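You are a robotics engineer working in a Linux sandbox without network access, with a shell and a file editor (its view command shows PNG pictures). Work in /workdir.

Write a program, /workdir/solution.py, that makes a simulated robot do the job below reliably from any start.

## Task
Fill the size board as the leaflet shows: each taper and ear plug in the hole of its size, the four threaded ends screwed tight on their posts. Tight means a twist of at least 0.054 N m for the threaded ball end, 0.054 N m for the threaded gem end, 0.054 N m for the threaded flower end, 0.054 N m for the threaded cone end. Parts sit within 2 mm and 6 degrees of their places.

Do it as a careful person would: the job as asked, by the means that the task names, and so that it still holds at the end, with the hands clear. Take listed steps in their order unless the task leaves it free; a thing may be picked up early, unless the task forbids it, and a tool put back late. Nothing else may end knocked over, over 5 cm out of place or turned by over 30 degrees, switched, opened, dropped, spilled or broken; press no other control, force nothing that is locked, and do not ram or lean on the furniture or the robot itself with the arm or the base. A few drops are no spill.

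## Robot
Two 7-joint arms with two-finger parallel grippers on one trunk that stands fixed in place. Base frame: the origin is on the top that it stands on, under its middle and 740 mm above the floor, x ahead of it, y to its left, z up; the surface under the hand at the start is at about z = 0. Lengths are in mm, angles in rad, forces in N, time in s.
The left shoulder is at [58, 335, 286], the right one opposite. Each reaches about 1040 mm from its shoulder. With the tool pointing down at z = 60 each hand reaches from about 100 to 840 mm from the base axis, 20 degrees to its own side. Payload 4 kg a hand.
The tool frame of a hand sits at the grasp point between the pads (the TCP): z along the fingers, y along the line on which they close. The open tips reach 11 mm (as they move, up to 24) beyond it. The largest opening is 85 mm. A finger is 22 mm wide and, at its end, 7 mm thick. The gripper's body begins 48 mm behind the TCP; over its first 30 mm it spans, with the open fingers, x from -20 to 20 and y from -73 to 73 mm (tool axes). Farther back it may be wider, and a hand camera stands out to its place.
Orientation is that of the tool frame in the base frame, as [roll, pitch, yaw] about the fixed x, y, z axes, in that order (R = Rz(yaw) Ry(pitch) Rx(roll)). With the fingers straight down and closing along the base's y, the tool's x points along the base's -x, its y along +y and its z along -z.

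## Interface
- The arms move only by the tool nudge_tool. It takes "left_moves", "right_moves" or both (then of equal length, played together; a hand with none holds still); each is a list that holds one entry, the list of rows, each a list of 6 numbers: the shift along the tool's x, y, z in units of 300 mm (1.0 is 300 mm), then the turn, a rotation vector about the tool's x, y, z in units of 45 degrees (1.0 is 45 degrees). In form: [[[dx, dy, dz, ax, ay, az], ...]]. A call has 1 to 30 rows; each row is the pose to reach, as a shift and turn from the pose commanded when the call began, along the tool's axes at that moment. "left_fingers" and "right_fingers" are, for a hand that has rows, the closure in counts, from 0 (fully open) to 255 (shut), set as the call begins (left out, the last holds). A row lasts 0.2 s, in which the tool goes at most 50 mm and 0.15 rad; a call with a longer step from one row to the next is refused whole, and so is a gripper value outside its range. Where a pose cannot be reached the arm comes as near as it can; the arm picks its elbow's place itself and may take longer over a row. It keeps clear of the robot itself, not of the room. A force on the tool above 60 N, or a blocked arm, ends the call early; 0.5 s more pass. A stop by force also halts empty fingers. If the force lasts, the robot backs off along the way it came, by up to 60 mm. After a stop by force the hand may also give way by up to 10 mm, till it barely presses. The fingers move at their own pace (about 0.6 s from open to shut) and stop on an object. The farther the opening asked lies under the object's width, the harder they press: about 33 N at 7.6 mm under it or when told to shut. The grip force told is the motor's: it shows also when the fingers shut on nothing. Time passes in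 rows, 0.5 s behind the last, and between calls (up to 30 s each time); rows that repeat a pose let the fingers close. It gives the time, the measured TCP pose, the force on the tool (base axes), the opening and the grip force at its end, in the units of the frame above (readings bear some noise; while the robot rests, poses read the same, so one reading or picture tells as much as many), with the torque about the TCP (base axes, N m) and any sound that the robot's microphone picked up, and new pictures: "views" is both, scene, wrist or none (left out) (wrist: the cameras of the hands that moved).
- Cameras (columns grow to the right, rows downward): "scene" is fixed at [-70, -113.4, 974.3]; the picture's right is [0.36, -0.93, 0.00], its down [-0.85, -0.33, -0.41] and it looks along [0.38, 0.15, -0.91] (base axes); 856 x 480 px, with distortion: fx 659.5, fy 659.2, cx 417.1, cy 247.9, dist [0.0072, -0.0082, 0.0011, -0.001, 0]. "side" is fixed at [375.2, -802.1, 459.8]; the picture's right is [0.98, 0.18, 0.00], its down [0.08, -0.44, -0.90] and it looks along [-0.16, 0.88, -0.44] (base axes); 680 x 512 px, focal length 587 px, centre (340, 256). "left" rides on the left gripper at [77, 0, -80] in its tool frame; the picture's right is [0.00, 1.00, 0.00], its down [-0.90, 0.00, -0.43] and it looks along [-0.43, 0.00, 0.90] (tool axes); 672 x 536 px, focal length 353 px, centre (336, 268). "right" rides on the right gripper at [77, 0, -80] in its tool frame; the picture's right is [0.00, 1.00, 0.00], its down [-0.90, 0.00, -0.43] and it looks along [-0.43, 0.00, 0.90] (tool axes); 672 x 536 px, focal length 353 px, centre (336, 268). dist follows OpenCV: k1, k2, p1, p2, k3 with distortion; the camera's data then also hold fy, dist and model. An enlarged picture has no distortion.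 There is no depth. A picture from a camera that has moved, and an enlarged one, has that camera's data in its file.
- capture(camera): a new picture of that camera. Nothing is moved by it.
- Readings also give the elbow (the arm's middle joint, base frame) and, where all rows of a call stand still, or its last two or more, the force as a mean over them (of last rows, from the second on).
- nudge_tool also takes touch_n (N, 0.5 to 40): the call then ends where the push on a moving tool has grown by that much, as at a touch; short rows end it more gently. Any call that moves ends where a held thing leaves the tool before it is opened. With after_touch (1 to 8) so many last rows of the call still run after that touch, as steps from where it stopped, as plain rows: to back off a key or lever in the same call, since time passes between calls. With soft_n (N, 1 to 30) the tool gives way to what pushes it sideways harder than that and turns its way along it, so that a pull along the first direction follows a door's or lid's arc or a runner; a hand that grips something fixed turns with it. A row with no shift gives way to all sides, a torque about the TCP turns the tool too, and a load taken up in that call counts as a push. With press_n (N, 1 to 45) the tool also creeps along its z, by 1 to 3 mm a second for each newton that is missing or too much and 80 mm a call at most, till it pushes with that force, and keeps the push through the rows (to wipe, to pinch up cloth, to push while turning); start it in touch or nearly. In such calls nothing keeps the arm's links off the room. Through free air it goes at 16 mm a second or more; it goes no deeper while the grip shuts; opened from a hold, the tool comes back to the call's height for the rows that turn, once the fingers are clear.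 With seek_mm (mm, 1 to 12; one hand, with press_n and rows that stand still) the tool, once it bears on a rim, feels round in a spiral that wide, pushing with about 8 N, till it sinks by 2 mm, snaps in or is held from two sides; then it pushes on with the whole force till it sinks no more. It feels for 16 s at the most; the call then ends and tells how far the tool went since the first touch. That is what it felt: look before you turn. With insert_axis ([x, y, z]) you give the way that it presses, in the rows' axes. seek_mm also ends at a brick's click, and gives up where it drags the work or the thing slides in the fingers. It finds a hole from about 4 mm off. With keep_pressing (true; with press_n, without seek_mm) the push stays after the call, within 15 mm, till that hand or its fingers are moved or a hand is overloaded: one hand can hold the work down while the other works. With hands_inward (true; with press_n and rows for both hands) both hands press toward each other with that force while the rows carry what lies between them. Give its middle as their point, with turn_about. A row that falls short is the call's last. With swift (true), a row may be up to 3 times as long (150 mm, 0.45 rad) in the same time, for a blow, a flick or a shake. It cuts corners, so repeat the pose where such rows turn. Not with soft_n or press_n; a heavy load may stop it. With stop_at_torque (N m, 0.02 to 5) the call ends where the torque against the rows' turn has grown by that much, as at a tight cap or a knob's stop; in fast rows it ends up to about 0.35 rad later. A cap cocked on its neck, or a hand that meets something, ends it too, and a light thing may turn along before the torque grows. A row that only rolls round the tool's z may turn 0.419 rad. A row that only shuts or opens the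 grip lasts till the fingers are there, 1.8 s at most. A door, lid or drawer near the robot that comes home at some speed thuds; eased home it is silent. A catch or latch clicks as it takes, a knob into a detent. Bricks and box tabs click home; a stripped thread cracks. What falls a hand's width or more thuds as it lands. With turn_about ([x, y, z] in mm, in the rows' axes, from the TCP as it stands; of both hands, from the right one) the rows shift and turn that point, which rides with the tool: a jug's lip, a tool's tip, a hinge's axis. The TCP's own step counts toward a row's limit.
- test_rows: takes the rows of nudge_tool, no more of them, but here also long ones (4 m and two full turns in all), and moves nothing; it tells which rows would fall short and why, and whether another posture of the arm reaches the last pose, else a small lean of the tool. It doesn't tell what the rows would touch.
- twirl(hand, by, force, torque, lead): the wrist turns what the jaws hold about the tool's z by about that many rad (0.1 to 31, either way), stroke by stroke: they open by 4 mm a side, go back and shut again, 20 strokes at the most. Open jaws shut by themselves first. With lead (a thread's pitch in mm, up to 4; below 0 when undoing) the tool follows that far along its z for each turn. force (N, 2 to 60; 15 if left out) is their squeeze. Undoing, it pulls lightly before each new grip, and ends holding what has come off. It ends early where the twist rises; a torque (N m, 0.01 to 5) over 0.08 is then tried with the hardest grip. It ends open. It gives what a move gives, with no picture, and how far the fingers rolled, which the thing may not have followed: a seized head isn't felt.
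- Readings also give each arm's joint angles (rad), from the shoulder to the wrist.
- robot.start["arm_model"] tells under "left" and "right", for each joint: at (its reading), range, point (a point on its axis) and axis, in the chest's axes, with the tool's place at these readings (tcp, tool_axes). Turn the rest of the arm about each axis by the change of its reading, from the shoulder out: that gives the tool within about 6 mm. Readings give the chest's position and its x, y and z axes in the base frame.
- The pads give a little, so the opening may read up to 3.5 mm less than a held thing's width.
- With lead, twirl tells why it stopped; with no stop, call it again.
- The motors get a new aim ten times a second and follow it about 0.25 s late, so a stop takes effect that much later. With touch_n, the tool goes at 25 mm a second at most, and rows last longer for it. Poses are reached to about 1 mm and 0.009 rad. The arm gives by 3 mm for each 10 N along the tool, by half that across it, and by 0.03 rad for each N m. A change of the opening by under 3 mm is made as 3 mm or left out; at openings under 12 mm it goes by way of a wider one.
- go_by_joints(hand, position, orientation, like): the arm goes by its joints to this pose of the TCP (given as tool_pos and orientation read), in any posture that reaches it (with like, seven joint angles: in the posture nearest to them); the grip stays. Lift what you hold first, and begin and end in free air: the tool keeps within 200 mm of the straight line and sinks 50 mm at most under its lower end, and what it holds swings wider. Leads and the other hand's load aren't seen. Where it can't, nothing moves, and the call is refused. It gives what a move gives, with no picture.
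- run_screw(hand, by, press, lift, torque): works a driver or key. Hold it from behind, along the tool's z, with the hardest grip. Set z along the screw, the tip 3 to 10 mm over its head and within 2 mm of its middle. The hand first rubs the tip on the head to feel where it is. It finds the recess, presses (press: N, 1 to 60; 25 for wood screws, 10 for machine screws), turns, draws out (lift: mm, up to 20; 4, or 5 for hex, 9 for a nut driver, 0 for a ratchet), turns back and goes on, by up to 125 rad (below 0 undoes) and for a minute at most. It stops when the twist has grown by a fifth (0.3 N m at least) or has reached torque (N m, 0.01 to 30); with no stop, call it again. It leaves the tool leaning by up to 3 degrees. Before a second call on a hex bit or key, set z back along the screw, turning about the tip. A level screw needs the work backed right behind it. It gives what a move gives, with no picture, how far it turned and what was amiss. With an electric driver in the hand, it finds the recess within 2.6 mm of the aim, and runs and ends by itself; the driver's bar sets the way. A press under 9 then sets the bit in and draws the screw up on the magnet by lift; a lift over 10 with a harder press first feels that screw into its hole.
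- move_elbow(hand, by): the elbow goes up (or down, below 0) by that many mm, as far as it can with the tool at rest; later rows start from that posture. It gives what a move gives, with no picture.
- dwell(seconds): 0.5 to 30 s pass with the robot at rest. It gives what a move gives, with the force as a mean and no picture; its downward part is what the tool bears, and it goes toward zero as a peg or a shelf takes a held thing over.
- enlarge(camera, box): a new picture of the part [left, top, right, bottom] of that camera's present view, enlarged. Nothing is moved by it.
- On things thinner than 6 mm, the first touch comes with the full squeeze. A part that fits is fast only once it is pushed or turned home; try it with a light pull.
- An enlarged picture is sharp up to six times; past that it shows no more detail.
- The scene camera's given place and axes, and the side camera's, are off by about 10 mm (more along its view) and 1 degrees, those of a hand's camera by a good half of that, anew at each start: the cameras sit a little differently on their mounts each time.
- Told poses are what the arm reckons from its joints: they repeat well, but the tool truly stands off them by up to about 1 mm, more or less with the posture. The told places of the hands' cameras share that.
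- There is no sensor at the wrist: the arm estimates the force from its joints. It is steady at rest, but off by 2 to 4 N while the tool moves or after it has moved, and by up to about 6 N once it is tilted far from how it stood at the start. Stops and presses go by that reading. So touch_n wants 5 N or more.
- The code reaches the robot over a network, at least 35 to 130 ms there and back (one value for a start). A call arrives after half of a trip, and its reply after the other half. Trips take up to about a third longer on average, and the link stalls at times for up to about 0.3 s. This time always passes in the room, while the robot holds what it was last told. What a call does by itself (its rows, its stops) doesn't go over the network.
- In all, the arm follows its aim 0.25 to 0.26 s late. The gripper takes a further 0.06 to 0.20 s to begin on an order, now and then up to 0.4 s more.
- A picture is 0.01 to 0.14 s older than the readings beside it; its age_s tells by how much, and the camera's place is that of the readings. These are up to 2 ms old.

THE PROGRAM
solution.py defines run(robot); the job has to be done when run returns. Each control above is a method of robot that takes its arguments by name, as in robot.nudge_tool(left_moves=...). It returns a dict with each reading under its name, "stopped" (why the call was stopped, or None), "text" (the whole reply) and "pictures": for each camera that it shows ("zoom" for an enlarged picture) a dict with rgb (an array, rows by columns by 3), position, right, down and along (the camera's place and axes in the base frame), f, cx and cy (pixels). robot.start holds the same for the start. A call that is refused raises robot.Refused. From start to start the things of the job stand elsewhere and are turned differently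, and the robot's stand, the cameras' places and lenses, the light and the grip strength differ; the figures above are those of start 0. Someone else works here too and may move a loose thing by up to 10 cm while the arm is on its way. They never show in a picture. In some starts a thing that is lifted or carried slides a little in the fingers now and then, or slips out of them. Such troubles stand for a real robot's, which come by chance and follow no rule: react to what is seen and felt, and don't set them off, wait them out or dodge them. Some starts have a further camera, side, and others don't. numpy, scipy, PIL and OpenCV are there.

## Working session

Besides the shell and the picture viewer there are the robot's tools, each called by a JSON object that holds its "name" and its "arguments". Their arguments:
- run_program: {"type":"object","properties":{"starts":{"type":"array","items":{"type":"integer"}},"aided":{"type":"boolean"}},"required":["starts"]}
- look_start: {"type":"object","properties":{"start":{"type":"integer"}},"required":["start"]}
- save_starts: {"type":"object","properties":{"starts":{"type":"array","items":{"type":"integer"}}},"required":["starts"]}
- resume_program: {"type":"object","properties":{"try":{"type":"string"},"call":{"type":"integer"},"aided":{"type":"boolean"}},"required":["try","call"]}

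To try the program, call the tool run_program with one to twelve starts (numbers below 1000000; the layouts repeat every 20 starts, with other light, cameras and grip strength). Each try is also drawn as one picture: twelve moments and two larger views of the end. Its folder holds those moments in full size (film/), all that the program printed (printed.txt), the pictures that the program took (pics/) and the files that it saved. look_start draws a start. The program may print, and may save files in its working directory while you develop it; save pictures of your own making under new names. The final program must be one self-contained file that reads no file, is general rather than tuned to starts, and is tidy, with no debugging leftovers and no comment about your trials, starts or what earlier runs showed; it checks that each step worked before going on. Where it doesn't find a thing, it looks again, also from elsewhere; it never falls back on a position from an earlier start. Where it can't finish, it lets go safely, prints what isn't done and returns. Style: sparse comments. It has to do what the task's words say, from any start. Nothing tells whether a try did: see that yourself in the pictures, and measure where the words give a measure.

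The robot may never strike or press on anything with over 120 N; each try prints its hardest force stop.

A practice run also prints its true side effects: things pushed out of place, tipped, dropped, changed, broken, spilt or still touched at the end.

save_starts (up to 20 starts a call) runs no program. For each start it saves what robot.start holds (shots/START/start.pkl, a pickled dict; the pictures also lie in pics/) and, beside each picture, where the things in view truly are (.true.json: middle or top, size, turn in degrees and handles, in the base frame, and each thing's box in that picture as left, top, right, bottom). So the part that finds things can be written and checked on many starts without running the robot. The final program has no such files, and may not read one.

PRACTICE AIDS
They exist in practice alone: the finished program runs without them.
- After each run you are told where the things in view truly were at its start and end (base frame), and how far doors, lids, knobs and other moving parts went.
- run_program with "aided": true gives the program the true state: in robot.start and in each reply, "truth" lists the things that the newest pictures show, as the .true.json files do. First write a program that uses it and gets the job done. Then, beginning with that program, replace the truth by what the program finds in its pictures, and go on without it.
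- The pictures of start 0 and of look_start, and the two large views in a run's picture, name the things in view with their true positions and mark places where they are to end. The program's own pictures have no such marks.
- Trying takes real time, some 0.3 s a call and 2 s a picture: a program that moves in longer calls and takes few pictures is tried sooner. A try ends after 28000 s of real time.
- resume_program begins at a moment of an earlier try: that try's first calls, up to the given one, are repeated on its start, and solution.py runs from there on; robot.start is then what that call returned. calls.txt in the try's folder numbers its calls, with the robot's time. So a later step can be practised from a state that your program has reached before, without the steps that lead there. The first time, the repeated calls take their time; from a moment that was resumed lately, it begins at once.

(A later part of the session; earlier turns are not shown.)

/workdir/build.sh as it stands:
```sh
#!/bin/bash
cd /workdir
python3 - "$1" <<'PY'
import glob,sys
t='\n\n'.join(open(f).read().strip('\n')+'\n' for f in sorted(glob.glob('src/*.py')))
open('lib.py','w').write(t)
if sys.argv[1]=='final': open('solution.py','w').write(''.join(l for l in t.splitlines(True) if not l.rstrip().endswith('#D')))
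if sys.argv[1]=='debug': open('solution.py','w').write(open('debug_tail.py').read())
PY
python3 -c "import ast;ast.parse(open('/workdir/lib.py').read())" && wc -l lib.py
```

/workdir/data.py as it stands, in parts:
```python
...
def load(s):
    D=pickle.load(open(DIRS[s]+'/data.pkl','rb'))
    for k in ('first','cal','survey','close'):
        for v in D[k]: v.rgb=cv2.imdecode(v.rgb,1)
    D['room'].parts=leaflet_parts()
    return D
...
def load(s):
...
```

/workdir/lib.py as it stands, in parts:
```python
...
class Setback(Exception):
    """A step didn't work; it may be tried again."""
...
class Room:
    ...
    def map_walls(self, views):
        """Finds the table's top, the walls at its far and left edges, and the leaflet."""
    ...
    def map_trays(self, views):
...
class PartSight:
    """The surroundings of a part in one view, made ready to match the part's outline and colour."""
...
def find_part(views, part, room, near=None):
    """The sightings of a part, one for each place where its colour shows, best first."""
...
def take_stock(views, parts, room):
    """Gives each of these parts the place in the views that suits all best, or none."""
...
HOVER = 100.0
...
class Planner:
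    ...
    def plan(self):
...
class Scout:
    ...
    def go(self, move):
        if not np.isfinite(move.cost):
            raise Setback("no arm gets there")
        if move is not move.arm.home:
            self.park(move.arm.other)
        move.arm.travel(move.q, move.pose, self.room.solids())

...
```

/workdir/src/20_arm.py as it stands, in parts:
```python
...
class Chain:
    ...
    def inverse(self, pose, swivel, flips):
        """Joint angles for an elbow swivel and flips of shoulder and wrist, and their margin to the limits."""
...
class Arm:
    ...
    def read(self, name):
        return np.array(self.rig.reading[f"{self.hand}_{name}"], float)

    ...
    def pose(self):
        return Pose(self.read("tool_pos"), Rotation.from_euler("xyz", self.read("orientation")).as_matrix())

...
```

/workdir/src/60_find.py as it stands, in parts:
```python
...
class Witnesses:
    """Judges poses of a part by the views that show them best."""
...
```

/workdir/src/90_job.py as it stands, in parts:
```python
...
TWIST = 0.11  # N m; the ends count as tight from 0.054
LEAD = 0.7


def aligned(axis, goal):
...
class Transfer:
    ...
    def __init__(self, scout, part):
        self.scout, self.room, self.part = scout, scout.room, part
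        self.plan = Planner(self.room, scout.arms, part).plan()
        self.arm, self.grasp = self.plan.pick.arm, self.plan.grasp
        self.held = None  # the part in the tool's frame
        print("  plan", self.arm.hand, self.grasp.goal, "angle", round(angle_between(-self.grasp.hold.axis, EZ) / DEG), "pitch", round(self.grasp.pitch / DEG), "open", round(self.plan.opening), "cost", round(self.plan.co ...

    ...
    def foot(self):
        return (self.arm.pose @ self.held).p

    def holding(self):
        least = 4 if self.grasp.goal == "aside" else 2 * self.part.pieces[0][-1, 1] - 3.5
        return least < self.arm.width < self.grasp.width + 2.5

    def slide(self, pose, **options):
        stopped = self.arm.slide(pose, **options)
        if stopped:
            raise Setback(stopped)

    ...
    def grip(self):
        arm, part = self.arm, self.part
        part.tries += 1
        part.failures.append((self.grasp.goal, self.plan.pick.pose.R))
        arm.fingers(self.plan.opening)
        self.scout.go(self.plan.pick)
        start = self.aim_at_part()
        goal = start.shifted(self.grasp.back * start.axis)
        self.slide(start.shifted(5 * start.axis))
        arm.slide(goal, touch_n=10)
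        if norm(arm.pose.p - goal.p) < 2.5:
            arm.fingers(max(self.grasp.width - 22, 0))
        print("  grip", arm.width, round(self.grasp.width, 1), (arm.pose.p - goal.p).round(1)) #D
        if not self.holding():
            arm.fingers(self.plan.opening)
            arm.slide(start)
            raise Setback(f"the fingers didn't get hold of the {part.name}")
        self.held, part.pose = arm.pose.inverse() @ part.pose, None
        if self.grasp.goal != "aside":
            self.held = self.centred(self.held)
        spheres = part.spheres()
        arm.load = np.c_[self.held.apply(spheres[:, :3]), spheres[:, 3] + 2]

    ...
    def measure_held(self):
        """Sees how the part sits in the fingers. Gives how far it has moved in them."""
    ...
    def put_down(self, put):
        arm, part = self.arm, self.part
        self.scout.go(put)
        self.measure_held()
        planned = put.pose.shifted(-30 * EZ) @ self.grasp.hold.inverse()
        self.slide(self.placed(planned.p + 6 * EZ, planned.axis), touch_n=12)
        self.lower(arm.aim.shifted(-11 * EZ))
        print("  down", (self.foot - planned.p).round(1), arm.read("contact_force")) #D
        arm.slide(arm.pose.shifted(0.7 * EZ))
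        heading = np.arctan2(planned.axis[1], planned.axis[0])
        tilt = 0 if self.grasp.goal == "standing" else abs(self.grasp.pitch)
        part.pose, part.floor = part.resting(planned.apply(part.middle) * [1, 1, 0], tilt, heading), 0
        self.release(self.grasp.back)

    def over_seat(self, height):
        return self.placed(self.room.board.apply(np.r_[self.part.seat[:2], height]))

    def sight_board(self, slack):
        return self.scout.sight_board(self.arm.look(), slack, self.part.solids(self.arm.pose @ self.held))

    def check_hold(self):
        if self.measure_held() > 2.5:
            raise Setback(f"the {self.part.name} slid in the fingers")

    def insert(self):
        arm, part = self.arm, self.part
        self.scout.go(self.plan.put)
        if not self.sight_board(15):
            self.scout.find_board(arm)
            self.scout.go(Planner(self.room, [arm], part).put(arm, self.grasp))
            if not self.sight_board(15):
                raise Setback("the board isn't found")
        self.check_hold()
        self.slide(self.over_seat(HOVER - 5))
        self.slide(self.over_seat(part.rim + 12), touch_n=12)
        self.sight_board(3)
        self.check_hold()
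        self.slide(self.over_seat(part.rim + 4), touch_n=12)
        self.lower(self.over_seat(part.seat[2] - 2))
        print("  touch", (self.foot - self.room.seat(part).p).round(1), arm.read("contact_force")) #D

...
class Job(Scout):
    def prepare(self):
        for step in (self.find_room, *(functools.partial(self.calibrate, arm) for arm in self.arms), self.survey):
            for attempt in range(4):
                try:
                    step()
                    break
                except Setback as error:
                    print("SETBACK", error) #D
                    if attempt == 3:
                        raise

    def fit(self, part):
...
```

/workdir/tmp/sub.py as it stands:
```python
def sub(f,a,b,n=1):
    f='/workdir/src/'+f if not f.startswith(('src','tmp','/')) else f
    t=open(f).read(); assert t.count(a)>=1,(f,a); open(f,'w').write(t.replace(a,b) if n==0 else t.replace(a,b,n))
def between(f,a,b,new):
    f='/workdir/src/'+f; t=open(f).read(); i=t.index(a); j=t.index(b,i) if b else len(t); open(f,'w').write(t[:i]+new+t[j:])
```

```bash
cd /workdir; cp -r src bak/src_016; python3 - <<'E'
import sys; sys.path.insert(0,'tmp')
from sub import *
f='src/90_job.py'
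sub(f,'''LEAD = 0.7
''','''LEAD = 0.7
ENTRY = {"taper": 8, "plug": 4, "end": 2.5}  # how far past the rim a foot has to get to count as in
''')
sub(f,'''        self.held = None  # the part in the tool's frame
''','''        self.held = self.width = None  # the part in the tool's frame; the opening when it was gripped
''')
sub(f,'''        self.held, part.pose = arm.pose.inverse() @ part.pose, None
''','''        self.held, self.width, part.pose = arm.pose.inverse() @ part.pose, arm.width, None
''')
sub(f,'''    def check_hold(self):
        if self.measure_held() > 2.5:
            raise Setback(f"the {self.part.name} slid in the fingers")

    def insert(self):
        arm, part = self.arm, self.part
        self.scout.go(self.plan.put)
''','''    def check_hold(self, moved=0.0):
        """Gives up if the part is seen to have moved in the fingers, or if their opening tells so."""
        if not self.holding():
            raise Setback(f"the {self.part.name} slipped out")
        if moved > 2.5 or abs(self.arm.width - self.width) > 1.3 + 2 * self.part.ragged:
            raise Setback(f"the {self.part.name} slid in the fingers")

    def insert(self):
        arm, part = self.arm, self.part
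        self.check_hold()
        self.scout.go(self.plan.put)
''')
sub(f,'''        self.check_hold()
        self.slide(self.over_seat(HOVER - 5))
''','''        self.check_hold(self.measure_held())
        self.slide(self.over_seat(HOVER - 5))
''')
sub(f,'''        self.sight_board(3)
        self.check_hold()
''','''        self.sight_board(3)
        self.check_hold(self.measure_held())
''')
sub(f,'''arm.read("contact_force")) #D

    def push_home(self):
        arm, part, seat = self.arm, self.part, self.room.seat(self.part)
        inside = part.rim - 2.5 if part.family == "end" else part.seat[2] + 2
''','''arm.read("contact_force")) #D
        self.check_hold()

    def push_home(self):
        arm, part, seat = self.arm, self.part, self.room.seat(self.part)
        inside = part.rim - ENTRY[part.family]
''')
sub(f,'''        if not self.holding():
            raise Setback(f"the {part.name} slipped out")
        if self.foot[2] > inside or''','''        self.check_hold()
        if self.foot[2] > inside or''')
sub(f,'''                except Setback as error:
                    print("SETBACK", error) #D
                    if attempt == 3:
                        raise
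''','''                except Setback as error:
                    if attempt == 3:
                        raise
                    print(f"Looking again: {error}.")
''')
sub(f,'''                print("SETBACK", error) #D
                setbacks.append(str(error))
''','''                print(f"Setback with the {part.name}: {error}.")
                setbacks.append(str(error))
''')
f='src/20_arm.py'
E
./build.sh final; python3 -m pyflakes solution.py 2>&1 | head; grep -n "print(\|dump(" solution.py; cat src/60_find.py
```

```text
1958 lib.py
python3.13: No module named pyflakes
1883:                    print(f"Looking again: {error}.")
1896:                print(f"Setback with the {part.name}: {error}.")
1926:        print(f"Stopped: {error}.")
1931:        print(f"Not done: the {part.name} ({reasons.get(part) or 'not seen at its place'}).")
# ---------------------------------------------------------------- finding and measuring a part

PIXELS_PER_MM = 3.0
DIRECTIONS = 8
CREDIBLE, CERTAIN = 0.38, 0.72  # the scores from which a match counts, and from which it needs no second thought
Sighting = namedtuple("Sighting", "score pose floor")


def hull_outline(pixels, points, spacing):
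    """Evenly spaced points on the outline of a convex cloud, their outward normals, and the outline's sides."""
    corners = cv2.convexHull(pixels.astype(np.float32), returnPoints=False)[:, 0]
    corners = np.r_[corners, corners[0]]
    sides = np.diff(pixels[corners], axis=0)
    normals = unit(sides[:, ::-1] * [1, -1])
    run = np.r_[0, np.cumsum(norm(sides))]
    at = np.linspace(0, run[-1], int(run[-1] / spacing) + 3, endpoint=False)
    side = np.searchsorted(run, at, "right") - 1
    share = ((at - run[side]) / np.maximum(np.diff(run), 1e-9)[side])[:, None]
    spots = points[corners[side]] * (1 - share) + points[corners[side + 1]] * share
    return spots, normals[side], (normals, (normals * pixels[corners[:-1]]).sum(1))


def outside_by(hulls, pixels):
    gaps = [(pixels @ normals.T - levels).max(-1) for _, _, (normals, levels) in hulls]
    return np.min(gaps + [np.full(len(pixels), np.inf)], 0)


class PartSight:
    """The surroundings of a part in one view, made ready to match the part's outline and colour."""

    def __init__(self, view, part, point, held=False):
        self.part = part
        self.view = view.patch(point, part.height + 50, PIXELS_PER_MM)
        self.centre, self.clear = self.view.centre, self.view.shown | held
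        self.colour = self.view.likeness(part.colour)
        tones = self.view.smooth(0.8) / 255
        shade = cv2.GaussianBlur(tones.mean(-1), (0, 0), 2.5)[..., None] + 0.3 * view.level
        self.image = np.dstack([tones ** 1.6 / view.level ** 1.6, 0.25 * self.colour])
        dx, dy = (np.dstack([cv2.Sobel(tones, cv2.CV_32F, *d) / shade, cv2.Sobel(0.25 * self.colour, cv2.CV_32F, *d)])
                  for d in ((1, 0), (0, 1)))
        slopes = np.array([norm(c * dx + s * dy) for c, s, _ in circle(2 * DIRECTIONS)[:DIRECTIONS]], np.float32)
        across = np.maximum(slopes - 0.6 * np.roll(slopes, DIRECTIONS // 2, 0) - 0.05, 0)
        grow = cv2.getStructuringElement(cv2.MORPH_ELLIPSE, (2 * int(part.ragged * PIXELS_PER_MM) + 1,) * 2)
        edges = [cv2.dilate(a / (a + 0.2), grow) for a in across]
        self.maps = np.where(self.clear, edges + [self.colour], 0.25).astype(np.float32)

    def outline(self, pose, floor):
        """The part's visible edges (points, normals, raggedness), and pixels that should and shouldn't have its colour."""
        part, view = self.part, self.view
        hulls = [hull_outline(view.project(pose.apply(cloud)), cloud, PIXELS_PER_MM) for cloud in part.clouds]
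        eye = pose.inverse().apply(view.eye.p)[2]
        edges, inner, outer = [], [], []
        for k, (spots, ways, _) in enumerate(hulls):
            low, high = part.pieces[k][[0, -1], 0]
            nearer = [hull for j, hull in enumerate(hulls) if j > k and eye > high or j < k and eye < low]
            alike = [hull for j, hull in enumerate(hulls) if j != k and j in part.painted and k in part.painted]
            pixels, shown = view.project(pose.apply(spots)), pose.apply(spots)[:, 2] > floor - 1
            seam = (outside_by(alike, pixels) < -0.5) & (np.abs(spots[:, 2] - part.pieces[1][0, 0]) < 1)
            ragged = part.ragged * (k == 1)
            edges.append(np.c_[spots, ways, np.full(len(spots), ragged)][shown & ~seam & (outside_by(nearer, pixels) > -0.5)])
            middle = view.project(pose.apply(spots * [0, 0, 1]))
            inside = np.vstack([(middle + t * (pixels - middle))[shown][::2] for t in (0.35, 0.75)])
            (inner if k in part.painted else outer).append(inside[outside_by(nearer, inside) > 0])
            if k in part.painted:
                ring = (pixels + (1.2 + ragged) * PIXELS_PER_MM * ways)[shown]
                outer.append(ring[outside_by(alike, ring) > PIXELS_PER_MM])
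        edges = np.vstack(edges)
        return edges[:, :3], edges[:, 3:5], edges[:, 5], np.vstack(inner), np.vstack(outer)

    def scores(self, pose, floor, reach=0):
        """How well the part in this pose matches, for each shift in the picture up to reach pixels."""
        points, normals, _, inner, outer = self.outline(pose, floor)
        channels = np.rint(np.arctan2(normals[:, 1], normals[:, 0]) / np.pi * DIRECTIONS).astype(int) % DIRECTIONS
        windows = np.lib.stride_tricks.sliding_window_view(self.maps, (2 * reach + 1,) * 2, (1, 2))

        def mean(channel, pixels):
            x, y = np.clip(np.rint(pixels).astype(int) - reach, 0, windows.shape[1] - 1).T
            return windows[channel, y, x].sum(0) / max(len(x), 8)

        colour = mean(DIRECTIONS, inner) - mean(DIRECTIONS, outer)
        return np.sqrt(mean(channels, self.view.project(pose.apply(points))) * np.maximum(colour, 0))

    def slip(self, by):
        """Allows for an error of the camera's place, in mm along the picture's axes."""
        self.view.centre = self.centre + PIXELS_PER_MM * by

    def search(self, pose, floor, reach):
        """The best score within reach mm in the picture, and the shift to it in pixels."""
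        self.slip(0)
        reach = int(reach * PIXELS_PER_MM)
        _, score, _, at = cv2.minMaxLoc(cv2.GaussianBlur(self.scores(pose, floor, reach), (3, 3), 0))
        return score, np.array(at) - reach

    def match(self, pose, floor, reach, plane=EZ):
        """Shifts the pose within a plane to where it matches best."""
        score, shift = self.search(pose, floor, reach)
        middle, eye = pose.apply(self.part.middle), self.view.eye.p
        ray = self.view.ray(self.view.project(middle) + shift)
        return Sighting(score, pose.shifted(eye + ray * ((middle - eye) @ plane) / (ray @ plane) - middle), floor)

    def measure(self, pose, floor, reach):
        points, normals, ragged = self.outline(pose, floor)[:3]
        pixels = self.view.project(pose.apply(points))
        offsets, strength = edge_offsets(self.image, pixels, normals, (reach + ragged) * PIXELS_PER_MM)
        found = self.view.within(pixels, self.clear) & (strength > 0.02)
        self.points, self.normals = points[found], normals[found]
        self.pixels = (pixels + offsets[:, None] * normals)[found]
        self.weights = (np.sqrt(np.abs(strength) / (np.abs(strength) + 0.08)) / (1 + 3 * ragged))[found]

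    def misses(self, pose):
        gaps = ((self.view.project(pose.apply(self.points)) - self.pixels) * self.normals).sum(1)
        return self.weights * gaps / PIXELS_PER_MM


def fit_part(sights, pose, floor, leeway, axes=np.eye(3), slack=0.0):
    """Refines a pose. leeway: how far it may shift (mm) and turn (degrees) along axes; slack: how far views may differ."""
    part = sights[0].part
    middle = pose.apply(part.middle)
    slips = [sight.search(pose, floor, slack)[1] / PIXELS_PER_MM for sight in sights] if slack else []
    x, leeway = np.r_[np.zeros(6), np.ravel(slips)], np.r_[leeway, [0.7] * 2 * len(slips)]

    def unpack(x):
        for sight, by in zip(sights, x[6:].reshape(-1, 2)):
            sight.slip(by)
        frame = from_rotvec(axes @ x[3:6] * DEG) @ pose.R
        return Pose(middle + axes @ x[:3] - frame @ part.middle, frame)

    def misses(x):
        fitted = unpack(x)
        return np.concatenate([sight.misses(fitted) for sight in sights] + [np.repeat(0.2 * x / leeway, 6)])

    for reach in (1.6, 1.0, 0.7):
        for sight in sights:
            sight.measure(unpack(x), floor, reach)
        x = least_squares(misses, x, loss="soft_l1", f_scale=0.2, x_scale=np.minimum(leeway, 3), max_nfev=6).x
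    fitted = unpack(x)
    score = np.mean([sight.scores(fitted, floor)[0, 0] for sight in sights])
    return Sighting(score - 0.03 * np.sum(x[6:] ** 2) / len(sights), fitted, floor)


def colour_spots(view, part, room, near=None):
    """The middles of the blobs in the picture that have the part's colour and about its size."""
    likeness = view.likeness(part.colour) * view.clear(room.leaflet_solids() + room.screens(part))
    scale = view.scale(view.on_level(view.size / 2, 10))
    _, labels, stats, middles = cv2.connectedComponentsWithStats(
        (cv2.GaussianBlur(likeness, (0, 0), 1.5 * scale) > 0.35).astype(np.uint8))
    area = stats[1:, cv2.CC_STAT_AREA] / scale ** 2
    spots = [middles[1 + k] for k in np.argsort(-area) if 40 < area[k] < 5 * part.height * part.radius + 400]
    places = [view.on_level(spot, 10) for spot in spots]
    return [spot for spot, place in zip(spots, places)
            if room.on_table(place) and (near is None or norm(view.project(near) - spot) < 25 * scale)][:4]


def resting_poses(view, part, room, spot):
    """The ways in which the part could rest, given that it shows at this pixel, with the floor round it."""
    seat = room.seat(part)
    if norm(view.on_level(spot, seat.apply(part.middle)[2]) - seat.apply(part.middle)) < 12:
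        yield [(seat, float(room.floor(seat.p)))]
    is_long = part.family == "taper"
    if is_long:
        place = view.on_level(spot, room.floor(view.on_level(spot, 25)) + part.radius)
        yield [room.settle(part, place, h) for h in np.arange(0, 360, 10) * DEG]
    for floor in sorted({0, PAD[2], RACK[2], *(step[2] for step in BOARD_STEPS)}):
        sunk = [(SUNK[floor], 0)] if floor in SUNK else []
        for level, tilt in [(floor, tilt) for tilt in part.rests[:1 if is_long else None]] + sunk:
            rise = part.resting(np.zeros(3), tilt, 0).apply(part.middle)[2]
            place = view.on_level(spot, level + rise) - rise * EZ
            if floor in room.floor(place + 7 * np.vstack([circle(8), EZ])):
                headings = np.arange(0, 360, 360 if abs(np.sin(tilt)) < 0.1 else 15) * DEG
                yield [(part.resting(place, tilt, h), floor) for h in headings]


def guesses(view, part, room, spot):
    """The resting poses that may explain a blob in one view."""
    sight = PartSight(view, part, view.on_level(spot, room.floor(view.on_level(spot, 15)) + part.height / 3))
    matches = []
    for poses in resting_poses(view, part, room, spot):
        found = sorted((sight.match(pose, floor, 4 + part.height / 8) for pose, floor in poses), key=lambda m: -m.score)
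        for _ in range(3):
            matches += found[:1]
            found = [m for m in found if m.pose.axis @ found[0].pose.axis < 0.8]
    least = max([0.3] + [m.score - 0.2 for m in matches])
    return [m for m in matches if m.score > least]


class Witnesses:
    """Judges poses of a part by the views that show them best."""

    def __init__(self, views, part, room):
        self.views, self.part, self.room, self.sights = views, part, room, {}

    def of(self, pose):
        middle = pose.apply(self.part.middle)
        around = middle + self.part.radius * circle(6)
        seeing = [view for view in self.views if view.within(view.project(around), view.shown).all()]
        cell = tuple(np.rint(middle / 12))
        for view in sorted(seeing, key=lambda v: -v.scale(middle))[:3]:
            if (view, cell) not in self.sights:
                self.sights[view, cell] = PartSight(view, self.part, middle)
            yield self.sights[view, cell]

    def glance(self, guess):
        scores = [sight.search(guess.pose, guess.floor, 4)[0] for sight in self.of(guess.pose)]
        return np.mean(scores or [0]) - self.room.doubt(self.part, guess.pose, guess.floor)

    def judge(self, guess):
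        sights = list(self.of(guess.pose))
        wobble = 0.1 if abs(guess.pose.p[2] - guess.floor) < 0.1 else 0.7
        fit = fit_part(sights, guess.pose, guess.floor, [30, 30, 0.2, wobble, wobble, 30], slack=4)
        if len(sights) > 1 and self.room.uneven(self.part, guess.pose):  # it may lean on a step or in a hole
            free, rise = guess, 0.3 if self.part.family == "taper" and guess.pose.axis[2] > 0.9 else 10
            for _ in range(2):
                free = fit_part(sights, free.pose, guess.floor, [30, 30, rise, 30, 30, 30], slack=6)
            fit = free if free.score > fit.score + 0.06 else fit
        return fit._replace(score=fit.score - self.room.doubt(self.part, fit.pose, fit.floor) - 0.1 * (len(sights) == 1))


def find_part(views, part, room, near=None):
    """The sightings of a part, one for each place where its colour shows, best first."""
    witnesses, found = Witnesses(views, part, room), []
    for view in views:
        for spot in colour_spots(view, part, room, near):
            ray = unit(view.ray(spot))
            known = [norm(np.cross(ray, s.pose.apply(part.middle) - view.eye.p)) < 12 for s in found]
            if sum(known) < 2:
                ranked = sorted(((witnesses.glance(g), g) for g in guesses(view, part, room, spot)), key=lambda r: -r[0])
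                fits = [witnesses.judge(g) for score, g in ranked[:3] if score > max(0.3, ranked[0][0] - 0.1)]
                found += sorted(fits, key=lambda fit: -fit.score)[:1]
    sightings = []
    for fit in sorted(found, key=lambda fit: -fit.score):
        if not any(overlap(part, fit.pose, part, s.pose) for s in sightings):
            sightings.append(fit)
    return sightings


def overlap(part, pose, other, other_pose):
    return clearance(other.solids(other_pose), pose.apply(part.spheres()[:, :3])).min() < part.radius / 3


def take_stock(views, parts, room):
    """Gives each of these parts the place in the views that suits all best, or none."""
    sightings = [(s, k) for k, part in enumerate(parts) for s in find_part(views, part, room) if s.score > CREDIBLE]
    places, chosen = [], {}
    for sighting, k in sorted(sightings, key=lambda pair: -pair[0].score):
        same = [j for j, (pose, i) in enumerate(places) if overlap(parts[k], sighting.pose, parts[i], pose)]
        if not same:
            places.append((sighting.pose, k))
        chosen.setdefault((k, same[0] if same else len(places) - 1), sighting)
    scores = np.zeros((len(parts), len(places) + len(parts)))
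    for pair, sighting in chosen.items():
        scores[pair] = sighting.score - CREDIBLE
    for pair in zip(*linear_sum_assignment(scores, maximize=True)):
        _, parts[pair[0]].pose, parts[pair[0]].floor = chosen.get(pair, (0, None, 0))
```

{"name": "run_program", "arguments": {"starts": [17,18,19,28,33,34,20,21,22,23,26,27]}}

```text
start 17: the simulator could not run this start; take another

start 18: the simulator could not run this start; take another

start 19: the simulator could not run this start; take another

start 28: the simulator could not run this start; take another

start 33: the simulator could not run this start; take another

start 34: the simulator could not run this start; take another

start 20: the program ran to its end; ended at 2367 s after 907 calls; force stops 0; side effects: none; picture: runs/021_start20/film.png
truly, at the start (base frame, mm): stretching taper middle [259.0, 261.0, 37.0], turned -101.0 degrees; stone ear plug middle [156.0, -213.0, 19.0], turned -93.0 degrees; stretching taper middle [311.0, 273.0, 38.0], turned -101.0 degrees; stone ear plug middle [416.0, -242.0, 10.0], turned 41.0 degrees; stretching taper middle [251.0, 216.0, 40.0], turned -101.0 degrees; stone ear plug middle [95.0, -123.0, 10.0], turned 100.0 degrees; stretching taper middle [293.0, 185.0, 41.0], turned -101.0 degrees; stone ear plug middle [94.0, 23.0, 10.0], turned -86.0 degrees; stretching taper middle [306.0, 375.0, 39.0], turned -107.0 degrees; stone ear plug middle [360.0, -39.0, 10.0], turned -171.0 degrees; threaded ball end middle [266.0, -377.0, 7.0], turned -106.0 degrees; threaded gem end middle [133.0, -35.0, 8.0], turned -20.0 degrees; threaded flower end middle [229.0, -251.0, 16.0], turned 164.0 degrees; threaded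 cone end middle [367.0, 23.0, 6.0], turned 89.0 degrees; suede tassel middle [599.0, 350.0, 305.0], turned -86.0 degrees; pompom keyring middle [599.0, -310.0, 309.0], turned -94.0 degrees
truly, at the end (base frame, mm): stretching taper middle [306.0, 104.0, 47.0], turned 124.0 degrees; stone ear plug middle [259.0, 104.0, 24.0], turned -180.0 degrees; stretching taper middle [306.0, 62.0, 48.0], turned -117.0 degrees; stone ear plug middle [259.0, 62.0, 24.0], turned -86.0 degrees; stretching taper middle [306.0, 21.0, 50.0], turned -120.0 degrees; stone ear plug middle [259.0, 20.0, 24.0], turned -122.0 degrees; stretching taper middle [306.0, -21.0, 51.0], turned -104.0 degrees; stone ear plug middle [259.0, -22.0, 24.0], turned 66.0 degrees; stretching taper middle [306.0, -64.0, 53.0], turned -170.0 degrees; stone ear plug middle [259.0, -64.0, 24.0], turned 18.0 degrees; threaded ball end middle [200.0, 95.0, 37.0], turned 167.0 degrees; threaded gem end middle [200.0, 45.0, 34.0], turned -39.0 degrees; threaded flower end middle [200.0, -6.0, 33.0], turned 163.0 degrees; threaded cone end middle [200.0, -55.0, 37.0], turned -175.0 degrees; pompom keyring middle [599.0, -490.0, 309.0], turned -84.0 degrees; suede tassel middle [599.0, 530.0, 305.0], turned -96.0 degrees
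Setback with the 14 mm ear plug: the 14 mm ear plug isn't where it was.
Setback with the 14 mm ear plug: it was elsewhere.

start 21: the simulator could not run this start; take another

start 22: the simulator could not run this start; take another

start 23: the simulator could not run this start; take another

start 26: the program ran to its end; ended at 2213 s after 890 calls; force stops 0; side effects: none; picture: runs/021_start26/film.png
truly, at the start (base frame, mm): stretching taper middle [251.0, 157.0, 37.0], turned -107.0 degrees; stone ear plug middle [119.0, -266.0, 10.0], turned 158.0 degrees; stretching taper middle [303.0, 164.0, 38.0], turned -107.0 degrees; stone ear plug middle [124.0, -200.0, 10.0], turned 103.0 degrees; stretching taper middle [237.0, 114.0, 40.0], turned -107.0 degrees; stone ear plug middle [30.0, -412.0, 10.0], turned 2.0 degrees; stretching taper middle [276.0, 78.0, 41.0], turned -107.0 degrees; stone ear plug middle [416.0, -465.0, 10.0], turned -69.0 degrees; stretching taper middle [175.0, 32.0, 39.0], turned 2.0 degrees; stone ear plug middle [389.0, 51.0, 10.0], turned 110.0 degrees; threaded ball end middle [307.0, -475.0, 7.0], turned 57.0 degrees; threaded gem end middle [181.0, -375.0, 8.0], turned -58.0 degrees; threaded flower end middle [503.0, -397.0, 7.0], turned 180.0 degrees; threaded cone end middle [109.0, -497.0, 6.0], turned -56.0 degrees; suede tassel middle [649.0, 200.0, 305.0], turned -86.0 degrees; pompom keyring middle [649.0, -460.0, 309.0], turned -94.0 degrees
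truly, at the end (base frame, mm): stretching taper middle [356.0, -46.0, 47.0], turned -166.0 degrees; stone ear plug middle [309.0, -47.0, 24.0], turned -3.0 degrees; stretching taper middle [356.0, -88.0, 48.0], turned -156.0 degrees; stone ear plug middle [309.0, -89.0, 24.0], turned 143.0 degrees; stretching taper middle [356.0, -130.0, 50.0], turned -158.0 degrees; stone ear plug middle [309.0, -131.0, 24.0], turned 164.0 degrees; stretching taper middle [356.0, -172.0, 51.0], turned -164.0 degrees; stone ear plug middle [309.0, -172.0, 24.0], turned 47.0 degrees; stretching taper middle [356.0, -214.0, 53.0], turned -33.0 degrees; stone ear plug middle [309.0, -214.0, 24.0], turned -70.0 degrees; threaded ball end middle [250.0, -55.0, 37.0], turned -30.0 degrees; threaded gem end middle [250.0, -105.0, 34.0], turned -132.0 degrees; threaded flower end middle [251.0, -156.0, 33.0], turned -104.0 degrees; threaded cone end middle [250.0, -205.0, 37.0], turned -72.0 degrees; pompom keyring middle [649.0, -460.0, 309.0], turned -94.0 degrees; pompom keyring middle [649.0, -550.0, 309.0], turned -89.0 degrees
Setback with the 12 mm ear plug: the 12 mm ear plug isn't where it was.
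Setback with the 12 mm ear plug: it was elsewhere.

start 27: the simulator could not run this start; take another
```

```bash
cd /workdir; ls -d runs/01[6-9]* runs/02*; for d in runs/021_*; do echo $d $(ls $d | tr '\n' ' ') $(wc -l < $d/calls.txt 2>/dev/null); done; free -m; df -h /workdir /tmp | cat; du -sh runs; cat /sys/fs/cgroup/memory.max /sys/fs/cgroup/memory.peak /sys/fs/cgroup/memory.events 2>/dev/null; dmesg 2>/dev/null | tail -5
```

```text
runs/016_start10
runs/016_start11
runs/016_start12
runs/016_start15
runs/016_start16
runs/016_start9
runs/017_start16
runs/018_start16
runs/019_start16
runs/020_start16
runs/021_start17
runs/021_start18
runs/021_start19
runs/021_start20
runs/021_start21
runs/021_start22
runs/021_start23
runs/021_start26
runs/021_start27
runs/021_start28
runs/021_start33
runs/021_start34
runs/021_start17 pics printed.txt solution.py
runs/021_start18 pics printed.txt solution.py
runs/021_start19 pics printed.txt solution.py
runs/021_start20 calls.txt film film.png pics printed.txt solution.py 907
runs/021_start21 pics printed.txt solution.py
runs/021_start22 pics printed.txt solution.py
runs/021_start23 pics printed.txt solution.py
runs/021_start26 calls.txt film film.png pics printed.txt solution.py 890
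runs/021_start27 pics printed.txt solution.py
runs/021_start28 pics printed.txt solution.py
runs/021_start33 pics printed.txt solution.py
runs/021_start34 pics printed.txt solution.py
               total        used        free      shared  buff/cache   available
Mem:            3984         351        3586          13         275        3633
Swap:              0           0           0
Filesystem      Size  Used Avail Use% Mounted on
/dev/vda        252G  5.0G   77G   7% /
/dev/vda        252G  5.0G   77G   7% /
3.4G	runsbash: runs/021_start17/calls.txt: No such file or directory
bash: runs/021_start18/calls.txt: No such file or directory
bash: runs/021_start19/calls.txt: No such file or directory
bash: runs/021_start21/calls.txt: No such file or directory
bash: runs/021_start22/calls.txt: No such file or directory
bash: runs/021_start23/calls.txt: No such file or directory
bash: runs/021_start27/calls.txt: No such file or directory
bash: runs/021_start28/calls.txt: No such file or directory
bash: runs/021_start33/calls.txt: No such file or directory
bash: runs/021_start34/calls.txt: No such file or directory
```

```bash
cd /workdir; cat data.py | head -50; cat tmp/t_inv.py; ls runs/021_start17/pics | tail -4; grep END runs/016_*/trace.txt; head -45 runs/021_start20/calls.txt | tail -8 | cut -c1-200
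```

```text
import sys,pickle,glob,time; sys.path.insert(0,'/workdir')
from lib import *
np.set_printoptions(precision=2,suppress=True,linewidth=170)
DIRS={int(d.split('start')[1]):d for d in glob.glob('/workdir/runs/010_start*')+glob.glob('/workdir/runs/011_start*')}
def load(s):
    D=pickle.load(open(DIRS[s]+'/data.pkl','rb'))
    for k in ('first','cal','survey','close'):
        for v in D[k]: v.rgb=cv2.imdecode(v.rgb,1)
    D['room'].parts=leaflet_parts()
    return D
def sh(p): return None if p is None else (p.p[:2].round(1).tolist(),round(float(np.degrees(np.arctan2(p.R[1,0],p.R[0,0]))),1))
def name_of(t):
    if 'stretch' in t['name']: return '%d mm taper'%t['size'][0]
    if 'plug' in t['name']: return '%d mm ear plug'%(t['size'][0]-2)
    return t['name']
def sheet(ims,cols,out='/workdir/tmp/m.png'):
    h=max(i.shape[0] for i in ims); w=max(i.shape[1] for i in ims); rows=-(-len(ims)//cols)
    M=np.zeros((rows*h,cols*w,3),np.uint8)
    for k,i in enumerate(ims): M[k//cols*h:k//cols*h+i.shape[0],k%cols*w:k%cols*w+i.shape[1]]=i
    cv2.imwrite(out,M[...,::-1])
def recal(D):
    room=D['room']; S=[BoardSight(v,room.pending(),[]) for v in D['cal']]
    room.board,q=fit_board(S,room.board,5,[D['cal'][0].camera,D['cal'][-1].camera]); return D
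_load=load
def load(s):
    import os
    f=f'/workdir/tmp/cal_{s}.pkl'; D=_load(s); cams=[D['cal'][0].camera,D['cal'][-1].camera]
    if not os.path.exists(f):
        assert 0; recal(D); pickle.dump((D['room'].board,[c.mount for c in cams]),open(f,'wb'))
    D['room'].board,m=pickle.load(open(f,'rb'))
    for c,k in zip(cams,m): c.mount=k
    for k in ('first','cal','survey','close'):
        for v in D[k]: v.shown=~v.covered(v.body+finger_solids(v.tool,v.width)); v.level=float(np.percentile(v.rgb.max(-1),70))/255
    for c in cams: c.white=np.median(np.vstack([BoardSight(v,[],[]).white(D['room'].board) for v in D['cal'] if v.camera is c]),0)
    return D
def crop(v,c,mm=40,px=130):
    u=v.project(np.array(c,float)); k=px/(mm*v.scale(np.array(c,float)))
    return cv2.warpAffine(v.rgb,np.array([[k,0,px/2-k*u[0]],[0,k,px/2-k*u[1]]]),(px,px),flags=cv2.INTER_LINEAR),k,u

def draw(v,c,part,sg,mm,px=132,txt=''):
    im,k,u=crop(v,c,mm,px)
    if sg:
        P=PartSight(v,part,sg.pose.apply(part.middle)).outline(sg.pose,sg.floor)[0]
        for p in np.rint((v.project(sg.pose.apply(P))-u)*k+px/2).astype(int):
            if 0<=p.min() and p.max()<px: im[p[1],p[0]]=(0,255,255)
    cv2.putText(im,txt,(1,10),0,0.36,(255,255,255),1); return im
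import sys; sys.path.insert(0,'/workdir')
from data import *
ims=[]; t0=time.time()
for s in (map(int,sys.argv[1:]) if len(sys.argv)>1 else sorted(DIRS)):
    D=load(s); V={name_of(v.truth):v for v in D['close']}; room=D['room']; E=[]
    take_stock(D['survey'],room.parts,room)
    for p in room.parts:
        v=V[p.name]; t=v.truth; c=np.array(t['centre'])
        if p.pose is not None:
            e=p.centre-c; tilt=np.degrees(np.arccos(p.pose.axis[2])); E.append(e)
            if norm(e)>2.2 or abs(tilt-t['tilt'])>5: print(' ',s,p.name,e,round(tilt),t['tilt'],p.floor)
        else: print(' ',s,p.name,'NONE')
    print(s,np.median(E,0),np.std(E,0),round(time.time()-t0))
097_zoom.json
097_zoom.png
101_zoom.json
101_zoom.png
runs/016_start10/trace.txt:END real 1147 cpu 110
runs/016_start11/trace.txt:END real 1184 cpu 107
runs/016_start12/trace.txt:END real 1168 cpu 127
runs/016_start15/trace.txt:END real 1099 cpu 94
runs/016_start16/trace.txt:END real 1060 cpu 100
runs/016_start9/trace.txt:END real 1242 cpu 128
38 116.8 s dwell
39 116.9 s capture
40 118.4 s go_by_joints
41 123.2 s go_by_joints
42 128.0 s go_by_joints
43 142.0 s go_by_joints
44 143.1 s dwell
45 143.2 s enlarge
```

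```bash
cd /workdir; cat > tmp/t_mem.py <<'E'
import sys,resource; sys.path.insert(0,'/workdir')
from data import *
rss=lambda: resource.getrusage(resource.RUSAGE_SELF).ru_maxrss//1024
print('import',rss())
D=load(int(sys.argv[1])); room=D['room']; del D['close']; print('loaded',rss(), D['survey'][0].rgb.shape)
for name,f in (('walls',lambda:room.map_walls(D['first']+D['survey'])),('trays',lambda:room.map_trays(D['survey'])),('stock',lambda:take_stock(D['survey'],room.parts,room))):
    t=time.process_time(); w=time.time(); f(); print(name,round(time.process_time()-t,1),round(time.time()-w,1),rss())
E
python3 tmp/t_mem.py 0; python3 tmp/t_mem.py 6; sed -n 98,106p runs/021_start20/calls.txt
```

```text
import 92
loaded 161 (536, 672, 3)
walls 1.2 1.2 184
trays 3.4 3.4 197
stock 25.2 25.3 528
import 92
loaded 158 (536, 672, 3)
walls 1.2 1.3 182
trays 3.4 3.4 194
stock 14.9 14.8 293
98 301.8 s nudge_tool
99 305.4 s nudge_tool
100 307.1 s nudge_tool
101 308.6 s nudge_tool
102 310.3 s nudge_tool
103 311.6 s dwell
104 312.1 s enlarge
105 316.6 s go_by_joints
106 320.7 s go_by_joints
```

```bash
cd /workdir; cat > tmp/t_prof.py <<'E'
import sys,resource,cProfile,pstats; sys.path.insert(0,'/workdir')
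from data import *
import lib
rss=lambda: resource.getrusage(resource.RUSAGE_SELF).ru_maxrss//1024
D=load(int(sys.argv[1])); room=D['room']; del D['close']
n=[0]; init=PartSight.__init__
def i2(self,*a,**k): n[0]+=1; init(self,*a,**k)
PartSight.__init__=i2
pr=cProfile.Profile(); pr.enable()
for p in room.parts:
    n[0]=0; t=time.process_time(); r=find_part(D['survey'],p,room); print(p.name,len(r),n[0],round(time.process_time()-t,1),rss())
pr.disable(); pstats.Stats(pr).sort_stats('cumtime').print_stats(22)
E
python3 tmp/t_prof.py 0 | cut -c1-150
```

```text
12 mm taper 5 76 7.8 506
14 mm taper 1 12 1.5 506
16 mm taper 2 16 1.6 506
18 mm taper 2 11 1.2 506
20 mm taper 1 2 0.3 506
12 mm ear plug 1 21 0.8 506
14 mm ear plug 1 10 0.6 506
16 mm ear plug 2 9 0.6 506
18 mm ear plug 5 55 3.4 506
20 mm ear plug 2 10 0.6 506
threaded ball end 10 86 4.7 506
threaded gem end 3 16 0.9 506
threaded flower end 2 20 1.6 506
threaded cone end 10 88 4.8 506
         13588174 function calls (13578853 primitive calls) in 30.228 seconds

   Ordered by: cumulative time
   List reduced from 369 to 22 due to restriction <22>

   ncalls  tottime  percall  cumtime  percall filename:lineno(function)
       14    0.022    0.002   30.311    2.165 /workdir/lib.py:1226(find_part)
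96205/90169    0.049    0.000   14.848    0.000 {built-in method builtins.sorted}
      156    0.031    0.000   13.706    0.088 /workdir/lib.py:1181(guesses)
     7529    0.205    0.000    9.147    0.001 /workdir/lib.py:1078(scores)
      432    0.005    0.000    9.105    0.021 /workdir/tmp/t_prof.py:7(i2)
      432    2.093    0.005    9.100    0.021 /workdir/lib.py:1039(__init__)
     7092    0.053    0.000    8.916    0.001 /workdir/lib.py:1095(search)
     6512    0.013    0.000    7.986    0.001 /workdir/lib.py:1186(<genexpr>)
     6022    0.075    0.000    7.973    0.001 /workdir/lib.py:1102(match)
      131    0.003    0.000    7.819    0.060 /workdir/lib.py:1214(judge)
      215    0.018    0.000    7.675    0.036 /workdir/lib.py:1123(fit_part)
     8840    1.002    0.000    6.979    0.001 /workdir/lib.py:1055(outline)
      476    0.001    0.000    6.809    0.014 /workdir/lib.py:1234(<genexpr>)
      320    0.005    0.000    6.808    0.021 /workdir/lib.py:1210(glance)
     1349    0.020    0.000    5.980    0.004 /workdir/lib.py:1200(of)
   356679    5.406    0.000    5.406    0.000 {method 'reduce' of 'numpy.ufunc' objects}
    43781    0.058    0.000    4.433    0.000 /workdir/lib.py:27(norm)
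```

```bash
cd /workdir; python3 - <<'E'
import sys; sys.path.insert(0,'tmp')
from sub import *
f='src/60_find.py'
sub(f,'''    witnesses, found = Witnesses(views, part, room), []
''','''    found = []
''')
sub(f,'''            if sum(known) < 2:
''','''            if sum(known) < 2:
                witnesses = Witnesses(views, part, room)
''')
E
./build.sh final; python3 tmp/t_mem.py 0
rm -rf runs/021_start{17,18,19,28,33,34,21,22,23,27}
```

```text
1959 lib.py
import 92
loaded 161 (536, 672, 3)
walls 1.3 1.2 185
trays 3.5 3.4 200
stock 26.9 26.8 203
```

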